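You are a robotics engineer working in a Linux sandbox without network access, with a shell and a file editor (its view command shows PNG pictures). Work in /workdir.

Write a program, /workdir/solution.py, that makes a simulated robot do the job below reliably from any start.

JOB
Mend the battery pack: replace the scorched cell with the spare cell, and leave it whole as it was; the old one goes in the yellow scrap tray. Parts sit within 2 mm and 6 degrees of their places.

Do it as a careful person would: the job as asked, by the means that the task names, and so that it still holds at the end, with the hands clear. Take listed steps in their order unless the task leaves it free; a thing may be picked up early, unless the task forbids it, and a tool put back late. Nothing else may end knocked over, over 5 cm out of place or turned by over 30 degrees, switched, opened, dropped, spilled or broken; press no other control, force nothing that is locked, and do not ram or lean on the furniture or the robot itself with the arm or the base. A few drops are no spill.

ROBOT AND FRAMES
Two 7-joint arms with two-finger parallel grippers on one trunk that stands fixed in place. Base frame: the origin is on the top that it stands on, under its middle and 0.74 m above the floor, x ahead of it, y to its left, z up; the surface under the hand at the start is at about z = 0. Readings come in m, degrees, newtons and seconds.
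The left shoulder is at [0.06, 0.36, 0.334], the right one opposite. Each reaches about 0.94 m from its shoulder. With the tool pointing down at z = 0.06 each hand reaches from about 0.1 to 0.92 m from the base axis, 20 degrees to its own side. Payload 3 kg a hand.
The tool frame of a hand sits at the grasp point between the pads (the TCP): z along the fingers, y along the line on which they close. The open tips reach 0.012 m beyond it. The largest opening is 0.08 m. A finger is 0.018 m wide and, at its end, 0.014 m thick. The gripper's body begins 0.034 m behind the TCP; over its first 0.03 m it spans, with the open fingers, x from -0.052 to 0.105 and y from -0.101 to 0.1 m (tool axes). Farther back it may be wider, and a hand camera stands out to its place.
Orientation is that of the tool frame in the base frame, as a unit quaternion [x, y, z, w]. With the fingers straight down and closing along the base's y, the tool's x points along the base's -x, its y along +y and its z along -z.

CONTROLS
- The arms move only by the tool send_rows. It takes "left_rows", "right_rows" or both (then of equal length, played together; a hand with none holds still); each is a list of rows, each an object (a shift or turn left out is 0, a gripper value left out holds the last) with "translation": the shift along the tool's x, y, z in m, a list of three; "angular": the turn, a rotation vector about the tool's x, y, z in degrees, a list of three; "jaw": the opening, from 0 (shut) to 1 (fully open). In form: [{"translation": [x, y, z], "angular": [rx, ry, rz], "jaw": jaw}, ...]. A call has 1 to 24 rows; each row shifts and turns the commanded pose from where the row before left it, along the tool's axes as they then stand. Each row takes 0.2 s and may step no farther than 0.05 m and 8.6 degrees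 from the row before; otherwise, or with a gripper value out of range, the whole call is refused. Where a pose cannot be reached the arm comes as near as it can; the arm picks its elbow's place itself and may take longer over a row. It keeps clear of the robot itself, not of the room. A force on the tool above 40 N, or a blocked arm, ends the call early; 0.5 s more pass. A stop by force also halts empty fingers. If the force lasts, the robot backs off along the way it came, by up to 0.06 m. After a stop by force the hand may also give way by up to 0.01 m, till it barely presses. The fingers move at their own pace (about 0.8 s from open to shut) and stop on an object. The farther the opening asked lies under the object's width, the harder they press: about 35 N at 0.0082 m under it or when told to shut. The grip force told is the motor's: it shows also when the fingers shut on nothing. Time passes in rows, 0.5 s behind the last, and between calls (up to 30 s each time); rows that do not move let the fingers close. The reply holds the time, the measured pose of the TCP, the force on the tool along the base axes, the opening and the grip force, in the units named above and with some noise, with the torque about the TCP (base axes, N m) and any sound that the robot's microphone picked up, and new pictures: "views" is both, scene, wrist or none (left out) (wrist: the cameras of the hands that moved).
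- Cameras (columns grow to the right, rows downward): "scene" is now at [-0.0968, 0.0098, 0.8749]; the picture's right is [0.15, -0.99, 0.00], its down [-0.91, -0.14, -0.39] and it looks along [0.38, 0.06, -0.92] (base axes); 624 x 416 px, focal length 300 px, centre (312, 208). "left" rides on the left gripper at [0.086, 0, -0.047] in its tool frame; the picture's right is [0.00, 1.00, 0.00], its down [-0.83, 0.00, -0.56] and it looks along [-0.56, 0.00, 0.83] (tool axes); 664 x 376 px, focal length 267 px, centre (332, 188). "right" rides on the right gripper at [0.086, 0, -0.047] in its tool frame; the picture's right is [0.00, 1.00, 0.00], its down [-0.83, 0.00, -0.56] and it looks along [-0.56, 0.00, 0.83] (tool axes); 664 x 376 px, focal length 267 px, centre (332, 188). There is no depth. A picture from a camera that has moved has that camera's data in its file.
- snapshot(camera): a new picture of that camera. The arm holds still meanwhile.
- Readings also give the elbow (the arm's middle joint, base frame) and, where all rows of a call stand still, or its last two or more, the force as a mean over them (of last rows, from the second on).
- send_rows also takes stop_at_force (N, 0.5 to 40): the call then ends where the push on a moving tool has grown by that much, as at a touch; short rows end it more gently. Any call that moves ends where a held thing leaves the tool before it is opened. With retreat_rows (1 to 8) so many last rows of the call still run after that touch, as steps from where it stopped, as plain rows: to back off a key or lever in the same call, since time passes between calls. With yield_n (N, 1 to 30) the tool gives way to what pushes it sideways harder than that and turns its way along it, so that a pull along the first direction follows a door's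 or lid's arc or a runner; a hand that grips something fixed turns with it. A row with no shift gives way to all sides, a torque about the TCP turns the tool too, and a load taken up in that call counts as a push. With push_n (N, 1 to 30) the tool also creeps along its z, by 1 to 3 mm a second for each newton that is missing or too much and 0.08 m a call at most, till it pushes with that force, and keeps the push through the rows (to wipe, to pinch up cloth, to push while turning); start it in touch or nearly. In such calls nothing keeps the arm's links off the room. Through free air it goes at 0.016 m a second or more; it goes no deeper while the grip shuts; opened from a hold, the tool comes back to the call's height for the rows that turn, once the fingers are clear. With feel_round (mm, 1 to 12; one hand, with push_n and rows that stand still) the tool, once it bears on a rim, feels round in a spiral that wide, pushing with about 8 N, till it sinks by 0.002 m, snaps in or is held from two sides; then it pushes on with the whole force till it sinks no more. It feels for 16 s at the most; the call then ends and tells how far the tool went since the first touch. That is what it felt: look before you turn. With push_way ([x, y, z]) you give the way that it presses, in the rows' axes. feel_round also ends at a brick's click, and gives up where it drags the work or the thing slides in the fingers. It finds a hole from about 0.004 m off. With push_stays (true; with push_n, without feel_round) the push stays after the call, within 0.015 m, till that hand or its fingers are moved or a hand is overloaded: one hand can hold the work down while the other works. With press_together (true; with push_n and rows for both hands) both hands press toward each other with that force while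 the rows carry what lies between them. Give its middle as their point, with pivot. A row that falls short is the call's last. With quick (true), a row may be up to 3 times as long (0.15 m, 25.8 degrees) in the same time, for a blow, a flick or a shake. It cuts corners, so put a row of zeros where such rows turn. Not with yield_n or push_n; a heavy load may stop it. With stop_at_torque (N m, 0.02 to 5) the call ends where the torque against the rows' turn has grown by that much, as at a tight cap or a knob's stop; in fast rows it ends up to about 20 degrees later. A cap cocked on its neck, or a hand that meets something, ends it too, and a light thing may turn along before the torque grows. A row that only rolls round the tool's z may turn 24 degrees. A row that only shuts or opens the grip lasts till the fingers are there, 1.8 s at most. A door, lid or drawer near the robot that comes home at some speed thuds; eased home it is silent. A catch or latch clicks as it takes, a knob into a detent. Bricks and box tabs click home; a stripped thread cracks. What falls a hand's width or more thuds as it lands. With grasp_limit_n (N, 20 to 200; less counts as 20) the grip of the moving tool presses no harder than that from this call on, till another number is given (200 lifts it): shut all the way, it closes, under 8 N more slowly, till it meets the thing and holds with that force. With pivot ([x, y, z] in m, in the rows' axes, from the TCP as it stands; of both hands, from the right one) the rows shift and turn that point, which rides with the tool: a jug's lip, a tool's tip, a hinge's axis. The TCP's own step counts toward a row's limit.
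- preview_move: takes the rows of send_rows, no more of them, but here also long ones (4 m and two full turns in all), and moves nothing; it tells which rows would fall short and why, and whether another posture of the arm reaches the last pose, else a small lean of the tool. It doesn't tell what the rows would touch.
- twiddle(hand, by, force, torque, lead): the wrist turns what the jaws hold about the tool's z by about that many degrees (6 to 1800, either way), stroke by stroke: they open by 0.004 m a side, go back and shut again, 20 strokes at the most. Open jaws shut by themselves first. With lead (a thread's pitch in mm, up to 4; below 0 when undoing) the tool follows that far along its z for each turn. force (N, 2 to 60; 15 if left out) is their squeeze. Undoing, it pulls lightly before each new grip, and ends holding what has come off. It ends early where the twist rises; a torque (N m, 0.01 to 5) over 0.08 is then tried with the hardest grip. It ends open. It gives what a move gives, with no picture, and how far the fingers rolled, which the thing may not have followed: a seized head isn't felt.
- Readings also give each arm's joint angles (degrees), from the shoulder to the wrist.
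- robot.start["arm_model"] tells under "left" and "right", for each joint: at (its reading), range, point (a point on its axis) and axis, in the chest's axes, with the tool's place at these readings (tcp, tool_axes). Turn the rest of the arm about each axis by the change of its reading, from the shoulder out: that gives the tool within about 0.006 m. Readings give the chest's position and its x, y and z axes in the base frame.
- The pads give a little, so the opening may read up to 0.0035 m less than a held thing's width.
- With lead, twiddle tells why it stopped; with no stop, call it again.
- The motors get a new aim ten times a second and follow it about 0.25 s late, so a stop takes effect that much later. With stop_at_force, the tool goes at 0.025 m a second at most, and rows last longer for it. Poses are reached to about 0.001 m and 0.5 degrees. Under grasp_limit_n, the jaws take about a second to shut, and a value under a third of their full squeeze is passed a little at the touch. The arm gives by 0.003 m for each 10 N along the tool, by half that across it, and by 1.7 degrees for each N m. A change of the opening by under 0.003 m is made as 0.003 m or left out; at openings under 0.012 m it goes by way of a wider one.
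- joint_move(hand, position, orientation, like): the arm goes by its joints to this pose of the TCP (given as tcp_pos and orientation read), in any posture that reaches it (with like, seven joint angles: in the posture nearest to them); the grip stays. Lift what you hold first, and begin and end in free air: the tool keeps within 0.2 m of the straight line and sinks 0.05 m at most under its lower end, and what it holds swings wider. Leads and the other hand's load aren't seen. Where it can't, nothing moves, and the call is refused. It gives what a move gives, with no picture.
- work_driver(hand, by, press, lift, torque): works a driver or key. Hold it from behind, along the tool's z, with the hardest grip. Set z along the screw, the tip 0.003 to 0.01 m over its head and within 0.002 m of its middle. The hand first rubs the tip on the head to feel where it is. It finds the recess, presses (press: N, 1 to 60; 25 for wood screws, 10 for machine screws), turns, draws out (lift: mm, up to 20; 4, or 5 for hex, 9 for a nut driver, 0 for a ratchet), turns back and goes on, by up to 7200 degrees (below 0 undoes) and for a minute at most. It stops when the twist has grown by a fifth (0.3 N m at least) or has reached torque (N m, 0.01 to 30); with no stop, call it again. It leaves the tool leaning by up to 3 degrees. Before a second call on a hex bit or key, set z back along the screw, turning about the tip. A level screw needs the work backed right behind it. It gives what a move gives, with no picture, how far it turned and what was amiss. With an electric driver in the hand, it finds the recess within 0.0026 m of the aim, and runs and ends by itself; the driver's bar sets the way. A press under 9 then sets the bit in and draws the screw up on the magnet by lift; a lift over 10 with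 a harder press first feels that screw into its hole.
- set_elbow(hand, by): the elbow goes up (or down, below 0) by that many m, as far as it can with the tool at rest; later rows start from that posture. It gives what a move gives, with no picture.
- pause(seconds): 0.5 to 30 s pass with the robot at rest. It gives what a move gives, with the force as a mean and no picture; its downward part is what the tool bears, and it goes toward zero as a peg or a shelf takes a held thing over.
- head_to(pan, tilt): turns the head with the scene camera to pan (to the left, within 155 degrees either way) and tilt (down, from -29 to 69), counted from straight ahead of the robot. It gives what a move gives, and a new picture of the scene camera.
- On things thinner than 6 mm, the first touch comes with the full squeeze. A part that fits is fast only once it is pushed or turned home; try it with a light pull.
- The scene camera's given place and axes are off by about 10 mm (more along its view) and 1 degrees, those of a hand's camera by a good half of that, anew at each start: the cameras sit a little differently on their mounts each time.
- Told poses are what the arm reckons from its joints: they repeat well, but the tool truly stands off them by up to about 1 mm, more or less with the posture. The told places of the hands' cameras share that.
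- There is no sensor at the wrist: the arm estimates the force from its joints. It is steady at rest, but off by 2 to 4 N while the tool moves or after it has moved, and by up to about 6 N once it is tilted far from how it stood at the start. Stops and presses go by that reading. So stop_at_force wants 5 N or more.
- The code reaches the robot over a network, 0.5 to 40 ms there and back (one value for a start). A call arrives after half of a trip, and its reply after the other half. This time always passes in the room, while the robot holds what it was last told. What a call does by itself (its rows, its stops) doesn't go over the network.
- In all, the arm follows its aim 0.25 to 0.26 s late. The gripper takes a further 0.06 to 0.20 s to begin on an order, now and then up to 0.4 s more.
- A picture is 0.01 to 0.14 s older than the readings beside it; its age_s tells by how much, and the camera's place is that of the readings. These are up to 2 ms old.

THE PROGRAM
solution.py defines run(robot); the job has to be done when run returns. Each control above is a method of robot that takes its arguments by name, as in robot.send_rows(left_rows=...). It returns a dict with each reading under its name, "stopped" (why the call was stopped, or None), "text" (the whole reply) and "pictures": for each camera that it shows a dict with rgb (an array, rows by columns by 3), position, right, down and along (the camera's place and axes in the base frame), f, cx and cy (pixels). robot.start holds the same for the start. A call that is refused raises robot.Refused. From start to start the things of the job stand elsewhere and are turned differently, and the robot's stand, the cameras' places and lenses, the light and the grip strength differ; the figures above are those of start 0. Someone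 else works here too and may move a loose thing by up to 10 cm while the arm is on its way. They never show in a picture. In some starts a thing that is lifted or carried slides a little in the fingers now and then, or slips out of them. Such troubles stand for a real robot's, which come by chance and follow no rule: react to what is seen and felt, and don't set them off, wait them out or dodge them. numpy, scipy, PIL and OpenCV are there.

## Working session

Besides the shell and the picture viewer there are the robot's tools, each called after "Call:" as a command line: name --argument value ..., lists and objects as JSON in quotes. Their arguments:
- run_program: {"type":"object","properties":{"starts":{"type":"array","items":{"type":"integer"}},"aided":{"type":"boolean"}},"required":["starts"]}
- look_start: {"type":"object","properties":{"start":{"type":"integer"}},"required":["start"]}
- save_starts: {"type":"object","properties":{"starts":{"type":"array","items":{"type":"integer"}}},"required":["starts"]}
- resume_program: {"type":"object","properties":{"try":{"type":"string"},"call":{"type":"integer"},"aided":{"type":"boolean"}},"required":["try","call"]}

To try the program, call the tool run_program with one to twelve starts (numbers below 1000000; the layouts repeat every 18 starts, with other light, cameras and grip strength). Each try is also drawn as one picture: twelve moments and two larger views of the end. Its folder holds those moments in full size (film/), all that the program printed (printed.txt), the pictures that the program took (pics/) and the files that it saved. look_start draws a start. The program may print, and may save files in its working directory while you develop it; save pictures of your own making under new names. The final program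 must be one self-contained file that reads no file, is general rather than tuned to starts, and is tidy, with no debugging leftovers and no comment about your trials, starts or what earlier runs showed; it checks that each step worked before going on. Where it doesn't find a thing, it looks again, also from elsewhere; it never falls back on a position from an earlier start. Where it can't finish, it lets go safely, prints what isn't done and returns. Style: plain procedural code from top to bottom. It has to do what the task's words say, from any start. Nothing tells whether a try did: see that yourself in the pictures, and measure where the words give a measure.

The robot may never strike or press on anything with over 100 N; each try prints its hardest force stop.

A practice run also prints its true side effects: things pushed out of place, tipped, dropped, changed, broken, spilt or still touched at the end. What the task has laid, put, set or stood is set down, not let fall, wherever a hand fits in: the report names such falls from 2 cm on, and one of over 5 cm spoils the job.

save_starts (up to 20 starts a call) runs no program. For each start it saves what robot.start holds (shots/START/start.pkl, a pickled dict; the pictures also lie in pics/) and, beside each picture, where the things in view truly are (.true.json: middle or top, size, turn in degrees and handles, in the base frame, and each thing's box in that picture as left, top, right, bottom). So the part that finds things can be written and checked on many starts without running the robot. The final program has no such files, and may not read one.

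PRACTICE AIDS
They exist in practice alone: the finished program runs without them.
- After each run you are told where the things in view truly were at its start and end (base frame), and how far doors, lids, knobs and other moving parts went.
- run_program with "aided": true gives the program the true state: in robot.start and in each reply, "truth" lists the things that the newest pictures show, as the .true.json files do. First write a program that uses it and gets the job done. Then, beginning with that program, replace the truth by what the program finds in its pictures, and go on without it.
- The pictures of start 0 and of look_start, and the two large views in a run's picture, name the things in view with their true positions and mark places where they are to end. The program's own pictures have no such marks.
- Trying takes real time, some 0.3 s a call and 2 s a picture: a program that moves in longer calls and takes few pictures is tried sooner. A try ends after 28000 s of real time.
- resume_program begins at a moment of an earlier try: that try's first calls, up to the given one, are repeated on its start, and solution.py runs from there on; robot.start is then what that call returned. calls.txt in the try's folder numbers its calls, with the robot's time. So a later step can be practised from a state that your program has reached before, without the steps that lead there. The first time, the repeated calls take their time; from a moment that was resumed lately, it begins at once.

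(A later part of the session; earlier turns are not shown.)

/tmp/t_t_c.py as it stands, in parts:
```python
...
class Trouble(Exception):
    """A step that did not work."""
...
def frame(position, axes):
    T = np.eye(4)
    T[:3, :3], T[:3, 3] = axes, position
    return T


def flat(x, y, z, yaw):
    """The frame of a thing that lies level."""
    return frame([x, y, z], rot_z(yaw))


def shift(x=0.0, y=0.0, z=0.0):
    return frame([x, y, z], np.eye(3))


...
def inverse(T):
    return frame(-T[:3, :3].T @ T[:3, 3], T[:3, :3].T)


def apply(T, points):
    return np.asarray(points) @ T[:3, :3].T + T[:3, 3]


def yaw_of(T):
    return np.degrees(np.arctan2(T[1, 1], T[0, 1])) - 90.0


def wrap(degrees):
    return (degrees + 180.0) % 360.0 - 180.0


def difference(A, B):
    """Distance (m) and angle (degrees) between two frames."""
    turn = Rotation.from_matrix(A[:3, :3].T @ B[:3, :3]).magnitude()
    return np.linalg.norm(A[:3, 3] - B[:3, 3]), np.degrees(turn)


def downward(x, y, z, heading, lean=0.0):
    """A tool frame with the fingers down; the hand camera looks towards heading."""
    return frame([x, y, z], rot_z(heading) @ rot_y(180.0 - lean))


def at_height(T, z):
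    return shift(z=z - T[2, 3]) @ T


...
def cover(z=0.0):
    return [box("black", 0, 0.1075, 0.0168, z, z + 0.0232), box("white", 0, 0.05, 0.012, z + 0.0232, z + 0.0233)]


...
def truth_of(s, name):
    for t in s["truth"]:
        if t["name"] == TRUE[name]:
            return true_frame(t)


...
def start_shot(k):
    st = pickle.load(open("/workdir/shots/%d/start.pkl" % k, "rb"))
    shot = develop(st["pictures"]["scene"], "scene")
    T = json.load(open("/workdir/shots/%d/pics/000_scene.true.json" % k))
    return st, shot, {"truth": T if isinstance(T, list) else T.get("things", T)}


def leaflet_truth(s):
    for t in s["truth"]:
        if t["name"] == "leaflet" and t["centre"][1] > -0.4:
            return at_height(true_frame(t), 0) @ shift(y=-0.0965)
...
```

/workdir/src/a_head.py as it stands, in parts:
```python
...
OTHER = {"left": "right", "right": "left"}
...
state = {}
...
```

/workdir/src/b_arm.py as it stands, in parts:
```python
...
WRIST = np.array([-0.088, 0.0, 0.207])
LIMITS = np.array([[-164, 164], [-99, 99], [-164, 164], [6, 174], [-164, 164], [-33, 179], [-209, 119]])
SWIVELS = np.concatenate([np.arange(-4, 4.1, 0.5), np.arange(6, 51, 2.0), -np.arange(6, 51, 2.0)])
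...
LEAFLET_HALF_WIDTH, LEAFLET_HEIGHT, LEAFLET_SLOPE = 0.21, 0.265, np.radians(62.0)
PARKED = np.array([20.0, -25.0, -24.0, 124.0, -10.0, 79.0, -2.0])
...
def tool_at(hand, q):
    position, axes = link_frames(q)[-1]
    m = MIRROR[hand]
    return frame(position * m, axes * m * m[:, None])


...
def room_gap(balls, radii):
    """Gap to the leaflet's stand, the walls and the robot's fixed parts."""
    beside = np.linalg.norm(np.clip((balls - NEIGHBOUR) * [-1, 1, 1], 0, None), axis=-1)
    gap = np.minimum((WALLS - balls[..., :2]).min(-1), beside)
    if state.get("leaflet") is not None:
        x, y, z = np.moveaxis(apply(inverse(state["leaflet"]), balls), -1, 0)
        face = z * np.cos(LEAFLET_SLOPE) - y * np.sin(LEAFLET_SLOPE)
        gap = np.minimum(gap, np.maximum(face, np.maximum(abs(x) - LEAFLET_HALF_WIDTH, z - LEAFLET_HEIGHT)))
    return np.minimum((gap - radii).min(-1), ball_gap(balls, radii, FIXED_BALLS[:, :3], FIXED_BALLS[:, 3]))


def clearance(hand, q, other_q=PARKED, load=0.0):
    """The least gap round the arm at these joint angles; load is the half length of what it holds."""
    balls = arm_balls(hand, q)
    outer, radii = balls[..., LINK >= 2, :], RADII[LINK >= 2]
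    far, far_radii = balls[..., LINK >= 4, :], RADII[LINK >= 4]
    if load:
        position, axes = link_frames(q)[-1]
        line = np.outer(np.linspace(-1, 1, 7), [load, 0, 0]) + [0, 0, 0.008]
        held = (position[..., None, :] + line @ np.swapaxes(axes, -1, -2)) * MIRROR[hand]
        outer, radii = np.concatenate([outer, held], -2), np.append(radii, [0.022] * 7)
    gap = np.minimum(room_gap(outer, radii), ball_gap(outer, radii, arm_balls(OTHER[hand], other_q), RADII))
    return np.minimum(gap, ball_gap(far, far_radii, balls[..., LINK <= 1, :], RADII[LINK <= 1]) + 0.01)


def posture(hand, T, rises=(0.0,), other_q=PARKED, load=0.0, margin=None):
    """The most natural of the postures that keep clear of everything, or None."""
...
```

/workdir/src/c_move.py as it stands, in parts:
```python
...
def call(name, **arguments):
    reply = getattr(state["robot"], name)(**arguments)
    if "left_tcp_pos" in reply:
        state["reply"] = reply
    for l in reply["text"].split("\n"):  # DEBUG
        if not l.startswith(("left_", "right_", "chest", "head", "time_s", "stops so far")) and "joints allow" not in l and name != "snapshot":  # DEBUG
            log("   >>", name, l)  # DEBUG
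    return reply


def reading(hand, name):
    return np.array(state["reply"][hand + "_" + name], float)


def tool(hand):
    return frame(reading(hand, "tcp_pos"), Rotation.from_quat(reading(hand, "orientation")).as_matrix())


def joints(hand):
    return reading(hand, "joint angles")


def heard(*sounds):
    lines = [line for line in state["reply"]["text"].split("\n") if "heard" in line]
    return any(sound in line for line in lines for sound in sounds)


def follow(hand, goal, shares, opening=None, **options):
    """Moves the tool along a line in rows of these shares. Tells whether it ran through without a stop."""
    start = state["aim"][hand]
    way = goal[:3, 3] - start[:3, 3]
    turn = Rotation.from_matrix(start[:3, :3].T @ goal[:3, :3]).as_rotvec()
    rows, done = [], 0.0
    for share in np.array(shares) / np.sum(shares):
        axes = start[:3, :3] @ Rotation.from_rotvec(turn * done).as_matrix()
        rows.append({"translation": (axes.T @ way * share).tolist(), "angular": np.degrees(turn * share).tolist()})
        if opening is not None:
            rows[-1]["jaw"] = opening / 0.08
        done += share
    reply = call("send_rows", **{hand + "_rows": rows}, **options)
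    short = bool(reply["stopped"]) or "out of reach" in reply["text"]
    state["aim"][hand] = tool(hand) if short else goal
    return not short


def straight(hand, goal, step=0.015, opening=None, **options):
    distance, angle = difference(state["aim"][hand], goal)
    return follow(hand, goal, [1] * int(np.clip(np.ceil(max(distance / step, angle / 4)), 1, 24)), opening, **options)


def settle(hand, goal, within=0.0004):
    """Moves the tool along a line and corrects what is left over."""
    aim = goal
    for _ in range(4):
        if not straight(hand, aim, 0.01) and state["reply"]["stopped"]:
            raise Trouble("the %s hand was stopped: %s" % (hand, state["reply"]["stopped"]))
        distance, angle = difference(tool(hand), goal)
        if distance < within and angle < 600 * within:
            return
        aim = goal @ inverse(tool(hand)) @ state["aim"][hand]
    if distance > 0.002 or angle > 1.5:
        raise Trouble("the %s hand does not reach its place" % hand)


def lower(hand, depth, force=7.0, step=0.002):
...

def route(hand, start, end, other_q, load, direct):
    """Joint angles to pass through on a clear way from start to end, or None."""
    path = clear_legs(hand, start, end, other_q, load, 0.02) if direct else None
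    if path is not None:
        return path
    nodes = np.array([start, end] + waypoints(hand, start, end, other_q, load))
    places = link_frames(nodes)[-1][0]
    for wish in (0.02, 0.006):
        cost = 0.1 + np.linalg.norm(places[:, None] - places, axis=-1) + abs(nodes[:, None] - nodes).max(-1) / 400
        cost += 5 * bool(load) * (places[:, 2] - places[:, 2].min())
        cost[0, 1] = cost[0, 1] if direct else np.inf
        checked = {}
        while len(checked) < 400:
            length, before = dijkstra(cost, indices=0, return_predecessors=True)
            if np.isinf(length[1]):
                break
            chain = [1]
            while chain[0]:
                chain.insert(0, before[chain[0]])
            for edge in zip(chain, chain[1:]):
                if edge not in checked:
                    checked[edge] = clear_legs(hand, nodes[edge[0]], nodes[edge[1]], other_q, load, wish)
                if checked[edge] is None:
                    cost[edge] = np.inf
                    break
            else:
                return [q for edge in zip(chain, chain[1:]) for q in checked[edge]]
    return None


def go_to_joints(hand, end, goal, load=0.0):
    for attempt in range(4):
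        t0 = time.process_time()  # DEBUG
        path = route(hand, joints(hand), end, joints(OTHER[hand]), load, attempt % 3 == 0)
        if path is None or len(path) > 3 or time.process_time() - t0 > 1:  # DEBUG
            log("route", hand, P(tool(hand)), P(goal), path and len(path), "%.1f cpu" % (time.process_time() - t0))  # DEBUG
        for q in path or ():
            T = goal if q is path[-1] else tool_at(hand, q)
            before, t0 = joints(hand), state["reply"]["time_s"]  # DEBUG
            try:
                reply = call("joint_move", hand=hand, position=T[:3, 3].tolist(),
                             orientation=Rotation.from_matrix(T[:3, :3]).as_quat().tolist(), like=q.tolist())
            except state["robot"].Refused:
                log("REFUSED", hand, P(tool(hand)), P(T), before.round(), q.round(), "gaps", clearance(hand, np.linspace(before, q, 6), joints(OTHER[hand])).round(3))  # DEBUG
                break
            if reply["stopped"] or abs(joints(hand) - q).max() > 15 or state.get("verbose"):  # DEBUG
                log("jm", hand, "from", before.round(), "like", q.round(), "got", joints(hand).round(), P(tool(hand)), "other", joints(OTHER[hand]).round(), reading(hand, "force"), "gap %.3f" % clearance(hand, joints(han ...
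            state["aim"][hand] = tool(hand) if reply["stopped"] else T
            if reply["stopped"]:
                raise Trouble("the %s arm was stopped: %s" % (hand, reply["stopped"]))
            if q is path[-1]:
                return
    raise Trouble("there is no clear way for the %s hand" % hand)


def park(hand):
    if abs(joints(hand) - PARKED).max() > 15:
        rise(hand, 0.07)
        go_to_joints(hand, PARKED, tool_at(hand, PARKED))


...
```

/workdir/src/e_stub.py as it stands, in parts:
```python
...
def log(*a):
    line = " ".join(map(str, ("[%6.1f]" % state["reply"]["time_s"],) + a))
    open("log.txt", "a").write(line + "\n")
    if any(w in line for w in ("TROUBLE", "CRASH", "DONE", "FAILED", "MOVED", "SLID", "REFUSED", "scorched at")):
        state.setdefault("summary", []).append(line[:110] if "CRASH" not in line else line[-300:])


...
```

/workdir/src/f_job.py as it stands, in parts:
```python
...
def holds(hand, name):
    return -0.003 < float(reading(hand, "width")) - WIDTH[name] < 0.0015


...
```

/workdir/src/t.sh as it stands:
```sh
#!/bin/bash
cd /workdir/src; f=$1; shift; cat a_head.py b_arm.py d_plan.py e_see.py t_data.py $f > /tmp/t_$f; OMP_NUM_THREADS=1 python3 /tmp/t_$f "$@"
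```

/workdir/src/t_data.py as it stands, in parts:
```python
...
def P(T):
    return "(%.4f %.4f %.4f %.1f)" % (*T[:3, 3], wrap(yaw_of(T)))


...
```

```bash
cd /workdir/src; python3 - <<'EOF'
s=open('b_arm.py').read()
s=s.replace("[-33, 179], [-209, 119]])","[-33, 179], [-203, 113]])")
s=s.replace('''        gap = np.minimum(gap, np.maximum(face, np.maximum(abs(x) - LEAFLET_HALF_WIDTH, z - LEAFLET_HEIGHT)))
''','''        outside = np.maximum(face, np.maximum(abs(x) - LEAFLET_HALF_WIDTH, z - LEAFLET_HEIGHT))
        gap = np.minimum(gap, outside - (0.003 if len(state["calibrated"]) == 2 else 0.018))
''')
s=s.replace('''def clearance(hand, q, other_q=PARKED, load=0.0):
    """The least gap round the arm at these joint angles; load is the half length of what it holds."""''','''def clearance(hand, q, other_q=PARKED, load=()):
    """The least gap round the arm at these joint angles; load is from where to where along x a held thing reaches."""''')
s=s.replace("line = np.outer(np.linspace(-1, 1, 7), [load, 0, 0]) + [0, 0, 0.008]","line = np.outer(np.linspace(*load, 7), [1, 0, 0]) + [0, 0, 0.008]")
s=s.replace("load=0.0","load=()")
open('b_arm.py','w').write(s)

s=open('c_move.py').read()
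s=s.replace("load=0.0","load=()")
s=s.replace('''        state["reply"] = reply
''','''        state["reply"] = reply
    state["sounds"] += [line for line in reply["text"].split("\\n") if "heard" in line]
''')
old=s[s.index("def heard("):s.index("def follow(")]
s=s.replace(old,'''def heard(sound):
    return any(sound in line for line in state["sounds"])


''')
old=s[s.index("def go_to_joints("):s.index("def park(")]
new='''def swing(hand, q, goal):
    """One leg of a move by the joints. Where that is refused, the tool goes by rows."""
    before = joints(hand)  # DEBUG
    try:
        call("joint_move", hand=hand, position=goal[:3, 3].tolist(),
             orientation=Rotation.from_matrix(goal[:3, :3]).as_quat().tolist(), like=q.tolist())
        state["aim"][hand] = tool(hand) if state["reply"]["stopped"] else goal
    except state["robot"].Refused as refusal:
        log("REFUSED", hand, P(tool(hand)), P(goal), before.round(), q.round(), str(refusal)[:200])  # DEBUG
        for between in np.linspace(joints(hand), q, 2 + int(abs(q - joints(hand)).max() / 25))[1:-1]:
            if not straight(hand, tool_at(hand, between)):
                break
        else:
            straight(hand, goal)
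    if state["reply"]["stopped"] or difference(tool(hand), goal)[0] > 0.01:
        log("jm", hand, "from", before.round(), "like", q.round(), "got", joints(hand).round(), P(tool(hand)), "other", joints(OTHER[hand]).round(), reading(hand, "force"), "gap %.3f" % clearance(hand, joints(hand), joints(OTHER[hand])))  # DEBUG
        raise Trouble("the %s arm did not get through (%s)" % (hand, state["reply"]["stopped"]))


def go_to_joints(hand, end, goal, load=()):
    for _ in range(3):
        t0 = time.process_time()  # DEBUG
        path = route(hand, joints(hand), end, joints(OTHER[hand]), load)
        if path is None or len(path) > 3 or time.process_time() - t0 > 1:  # DEBUG
            log("route", hand, P(tool(hand)), P(goal), path and len(path), "%.1f cpu" % (time.process_time() - t0))  # DEBUG
        if path is not None:
            for q in path[:-1]:
                swing(hand, q, tool_at(hand, q))
            return swing(hand, end, goal)
    raise Trouble("there is no clear way for the %s hand" % hand)


'''
s=s.replace(old,new)
s=s.replace("def route(hand, start, end, other_q, load, direct):","def route(hand, start, end, other_q, load):")
s=s.replace("other_q, load, 0.02) if direct else None","other_q, load, 0.02)")
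s=s.replace("        cost[0, 1] = cost[0, 1] if direct else np.inf\n","")
old=s[s.index("    distance, angle = difference(tool(hand), goal)\n    if distance > 0.1 or angle"):]
new='''    distance, angle = difference(tool(hand), goal)
    if distance > 0.1 or angle > 5 or abs(joints(hand) - end[0]).max() > 25:
        go_to_joints(hand, end[0], goal, load)
    elif not straight(hand, goal):
        if state["reply"]["stopped"]:
            raise Trouble("the %s arm did not get through (%s)" % (hand, state["reply"]["stopped"]))
        go_to_joints(hand, end[0], goal, load)
'''
s=s.replace(old,new)
open('c_move.py','w').write(s)
EOF
cat > d_plan.py <<'EOF'


# ---------------------------------------------------------------- planning
# A thing's frame lies under its middle, with x along it (towards + or the red end) and z up.
# state["at"] holds the frames of loose things, state["inside"] the places of parts in the pack's frame.

HALF = {"pack": (0.13, 0.017), "cover": (0.1075, 0.017), "board": (0.075, 0.008), "spare": (0.032, 0.009),
        "scorched": (0.032, 0.009), "tray": (0.065, 0.0425)}
HEIGHT = {"pack": 0.031, "cover": 0.023, "board": 0.007, "spare": 0.018, "scorched": 0.018, "tray": 0.025}
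GRIP_HEIGHT = {"pack": 0.015, "cover": 0.017, "board": 0.0132, "spare": 0.0155, "scorched": 0.0178}
BAYS = (-0.072, 0.0, 0.072)
CELL_SEAT, BOARD_SEAT, COVER_SEAT, TRAY_FLOOR = 0.003, 0.021, 0.008, 0.004
CARRY = 0.04
HOVER = 0.085
MARGINS = (0.028, 0.014, 0.008, 0.003)


def where(name):
    if name in state["inside"]:
        return state["at"]["pack"] @ state["inside"][name]
    return state["at"][name]


def corners(name, margin=0.0):
    a, b = np.add(HALF[name], margin)
    return [(x, y, z) for x in (-a, a) for y in (-b, b) for z in (-margin, HEIGHT[name] + margin)]


def spread(T, half, gap=0.006):
    """Points all over a thing's outline on the table."""
    x, y = (np.linspace(-h, h, int(2 * h / gap) + 2) for h in half)
    return apply(T, [(a, b, 0) for a in x for b in y])


def obstacles(*but):
    things = [spread(T, HALF[name]) for name, T in state["at"].items() if name not in but]
    return np.vstack(things + [state["clutter"]])


def room(T, half, points):
    """The distance from an outline to the nearest of the points."""
    outside = np.clip(abs(apply(inverse(T), points)[:, :2]) - half, 0, None)
    return np.hypot(*outside.T).min(initial=1.0)


def grips(name, exact):
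    """Tool frames, in the thing's frame, in which to hold it; exact ones suit its place in the pack."""
    long = name in ("pack", "cover")
    alongs = (0, 0.02, -0.02, 0.04, -0.04) if long else (0,) if exact else (0, 0.015, -0.015)
    leans = (0, 10, -15, 25, -30) if not exact else (0, 10, -15) if long else (0,)
    found = [downward(along, 0, GRIP_HEIGHT[name] + 0.0001 * abs(lean), heading, lean)
             for lean in leans for along in alongs for heading in (0, 180)]
    if name in ("spare", "scorched") and not exact:
        found += [downward(0, 0, GRIP_HEIGHT[name], heading) for heading in (90, -90)]
    return found


def width_of(name, grip):
    return 2 * HALF[name][int(abs(grip[1, 1]) > 0.7)]


def load_of(name, grip):
    reach = apply(inverse(grip), corners(name))[:, 0]
    return reach.min(), reach.max()


def lifted(grasp, grip):
    return at_height(grasp, CARRY + grip[2, 3])


def can_handle(hand, name, T, grip):
    """Whether a hand can come down on a thing at T in this grip, and lift it."""
    z = (T @ grip)[2, 3]
    return posture(hand, T @ grip, (0.0, CARRY - T[2, 3], HOVER - z), load=load_of(name, grip)) is not None


def fingers_fit(name, T, grip):
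    """Whether the open fingers find room on both sides of a thing."""
    points, grasp = obstacles(name, "pack" if T[2, 3] > 0.002 else name), T @ grip
    return room(flat(*grasp[:3, 3], yaw_of(grasp)), (0.011, width_of(name, grip) / 2 + 0.023), points) > 0


def side_view(hand, name, pack, grip):
    """A pose from which a hand that holds a part sees the pack beside it, or None."""
    for along in (0.05, 0.0, -0.06):
        for side in (0.065, -0.065):
            view = lifted(pack @ shift(np.sign(grip[0, 0]) * along, side) @ grip, grip)
            if posture(hand, view, load=load_of(name, grip)) is not None:
                return view
    return None


def table_spots(name, near, gap=0.04):
    """Free places on the table for a thing, the nearest first."""
    points = obstacles(name)
    spots = [(x, y, yaw_of(near) + turn) for x in np.arange(0.13, 0.6, 0.02) for y in np.arange(-0.42, 0.5, 0.02)
             for turn in (0, 20, -20, 45, -45, 70, -70)]
    spots.sort(key=lambda s: np.hypot(s[0] - near[0, 3], s[1] - near[1, 3]) + 0.001 * abs(s[2] - yaw_of(near)))
    for x, y, yaw in spots:
        T = flat(x, y, 0, yaw)
        if room(T, HALF[name], points) > gap:
            yield T


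def tray_spots():
    places = [(along, turn) for turn in (0, 90, 30, -30, 60, -60) for along in (0, 0.018, -0.018)]
    return [state["at"]["tray"] @ flat(along, 0, TRAY_FLOOR, turn + end) for along, turn in places for end in (0, 180)]


def holds_for(name, start, exact):
    """The hands and grips that can take a thing; those that have failed before come last."""
    hands = sorted(HANDS, key=lambda hand: np.linalg.norm(tool(hand)[:3, 3] - start[:3, 3]))
    options = [(hand, grip) for grip in grips(name, exact) for hand in hands if can_handle(hand, name, start, grip)]
    options = [option for option in options if fingers_fit(name, start, option[1])] or options
    return sorted(options, key=lambda option: state["failed"].count(kind_of(name, *option)))[:8]


def kind_of(name, hand, grip):
    return name, hand, round(yaw_of(grip) / 90) % 4


def plan_move(name, start, goals, into_pack=False, exact=True):
    """Finds a hand, a grip and the first of the goals to which that hand can take a thing, or None."""
    options = holds_for(name, start, exact)
    for goal in goals if options else ():
        for hand, grip in options:
            if can_handle(hand, name, goal, grip):
                if not into_pack or side_view(hand, name, state["at"]["pack"], grip) is not None:
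                    return hand, grip, goal
    return None


def with_margins(planner, failure=None, margins=MARGINS):
    """Plans with a wide margin round the arms first, then with narrower ones."""
    for state["margin"] in margins:
        plan = planner()
        if plan is not None:
            return plan
    if failure:
        raise Trouble(failure)
    return None


def plan_pull(pack):
    """Finds the hand and grip that hold an end of the pack, and the grip in which the other pulls the cover."""
    for along in (0, -0.015, -0.03):
        for lean in (8, 0):
            for holder in HANDS:
                for end in (flat(0, 0, 0, 0), flat(0, 0, 0, 180)):
                    hold = end @ downward(0.12, 0, 0.022, 180, lean)
                    pull = end @ downward(along, 0, COVER_SEAT + GRIP_HEIGHT["cover"], 0)
                    holding = posture(holder, pack @ hold, (0.0, 0.03, HOVER - hold[2, 3]))
                    if holding is None:
                        continue
                    pulling = posture(OTHER[holder], pack @ pull, (0.0, 0.015, 0.04), holding[0])
                    if pulling is not None and clearance(holder, holding, pulling[1]).min() > state["margin"]:
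                        return holder, hold, pull
    return None


def workable(pack):
    """Whether the hands can do the rest of their work on the pack where it lies."""
    def served(name, place):
        return any(can_handle(hand, name, pack @ place, grip) and side_view(hand, name, pack, grip) is not None
                   for hand in HANDS for grip in grips(name, True)[:2])
    bays = BAYS if state["bay"] is None else [state["bay"]]
    return (served("cover", shift(z=COVER_SEAT)) and all(served("spare", shift(bay, 0, CELL_SEAT)) for bay in bays)
            and ("cover" not in state["inside"] or plan_pull(pack) is not None))


def work_spots(near):
    """Places for the pack where it can be worked on, with room for the fingers round it and round the loose parts."""
    points = obstacles("pack")
    parts = [spread(T, HALF[name]) for name, T in state["at"].items() if name not in ("pack", "tray")]
    for T in table_spots("pack", near, 0.015):
        if (0.18 < T[0, 3] < 0.4 and abs(T[1, 3]) < 0.2 and room(T, (0.13, 0.05), points) > 0.003
                and all(room(T, HALF["pack"], part) > 0.035 for part in parts) and workable(T)):
            yield T


def calibration_views(hand):
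    """Up to five tool poses that show the pack from several sides and heights."""
    views = []
    for heading, z, back in ((0, 0.11, 0.05), (90, 0.13, 0.0), (180, 0.11, 0.05), (270, 0.09, 0.0),
                             (45, 0.16, 0.02), (225, 0.16, 0.02), (135, 0.13, 0.04), (315, 0.13, 0.04)):
        view = state["at"]["pack"] @ downward(0, 0, z, heading) @ shift(x=back)
        near = (shift(x, 0, up) @ view for up in (0, 0.05) for x in (0, 0.04, -0.04, 0.08, -0.08))
        views += [next((T for T in near if posture(hand, T, margin=MARGINS[0]) is not None), None)]
    views = [view for view in views if view is not None][:5]
    return sorted(views, key=lambda view: posture(hand, view, margin=MARGINS[0])[0, 6])
EOF
cat > t_cv.py <<'EOF'
state.update(calibrated=set(),margin=0.014)
for k in range(18):
    st,sh,s=start_shot(k)
    state["leaflet"]=leaflet_truth(s); state["at"]={"pack":at_height(truth_of(s,"pack"),0)}
    out=[]
    for h in HANDS:
        v=calibration_views(h)
        out.append([(round(wrap(yaw_of(T)-yaw_of(state["at"]["pack"])))%360, round(T[2,3]*100)) for T in v])
    print(k,*out)
EOF
./t.sh t_cv.py
```

```text
0 [(180, 11), (270, 9), (0, 11), (45, 16), (90, 13)] [(270, 9), (180, 11), (90, 13), (45, 16), (0, 11)]
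1 [(270, 9), (0, 11), (45, 16), (90, 13), (180, 11)] [(45, 16), (0, 11), (270, 9), (180, 11), (90, 13)]
2 [(270, 9), (0, 11), (45, 16), (90, 13), (180, 11)] [(45, 16), (0, 11), (270, 9), (180, 11), (90, 13)]
3 [(180, 11), (225, 21)] [(0, 11), (270, 9), (180, 11), (90, 13), (45, 16)]
4 [(180, 11), (270, 9), (0, 11), (45, 16), (90, 13)] [(0, 11), (270, 9), (180, 11), (90, 13), (45, 16)]
5 [(225, 16), (270, 9), (0, 11), (45, 16), (90, 13)] [(0, 11), (270, 9), (225, 16), (180, 11), (90, 13)]
6 [(270, 9), (0, 11), (45, 16), (90, 13), (180, 11)] [(45, 21), (0, 11), (270, 9), (180, 11), (90, 13)]
7 [(225, 16), (270, 9), (0, 11), (45, 16), (90, 13)] [(0, 11), (270, 9), (180, 11), (90, 13), (45, 16)]
8 [(180, 11), (270, 9), (0, 11), (45, 16), (90, 13)] [(0, 11), (270, 9), (180, 11), (90, 13), (45, 16)]
9 [(225, 16), (270, 9), (0, 11), (45, 16), (90, 13)] [(0, 11), (270, 9), (180, 11), (90, 13), (45, 16)]
10 [(225, 16), (270, 9), (0, 11), (45, 16), (90, 13)] [(0, 11), (270, 9), (225, 16), (180, 11), (90, 13)]
11 [(225, 16), (270, 9), (45, 21), (90, 13), (135, 13)] [(0, 11), (270, 9), (225, 16), (180, 11), (90, 13)]
12 [(225, 16), (270, 9), (0, 11), (45, 16), (90, 13)] [(0, 11), (270, 9), (225, 16), (180, 11), (90, 13)]
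13 [(225, 16), (270, 9), (45, 16), (90, 13), (135, 13)] [(0, 11), (270, 9), (225, 16), (180, 11), (90, 13)]
14 [(180, 11), (225, 16), (270, 9), (45, 21), (90, 13)] [(0, 11), (270, 9), (180, 11), (90, 13), (45, 16)]
15 [(180, 11), (270, 9), (0, 11), (45, 16), (90, 13)] [(0, 11), (270, 9), (180, 11), (90, 13), (45, 16)]
16 [(225, 16), (270, 9), (0, 11), (45, 16), (90, 13)] [(0, 11), (270, 9), (180, 11), (90, 13), (45, 16)]
17 [(270, 9), (0, 11), (45, 16), (90, 13), (180, 11)] [(45, 16), (0, 11), (270, 9), (180, 11), (90, 13)]
```

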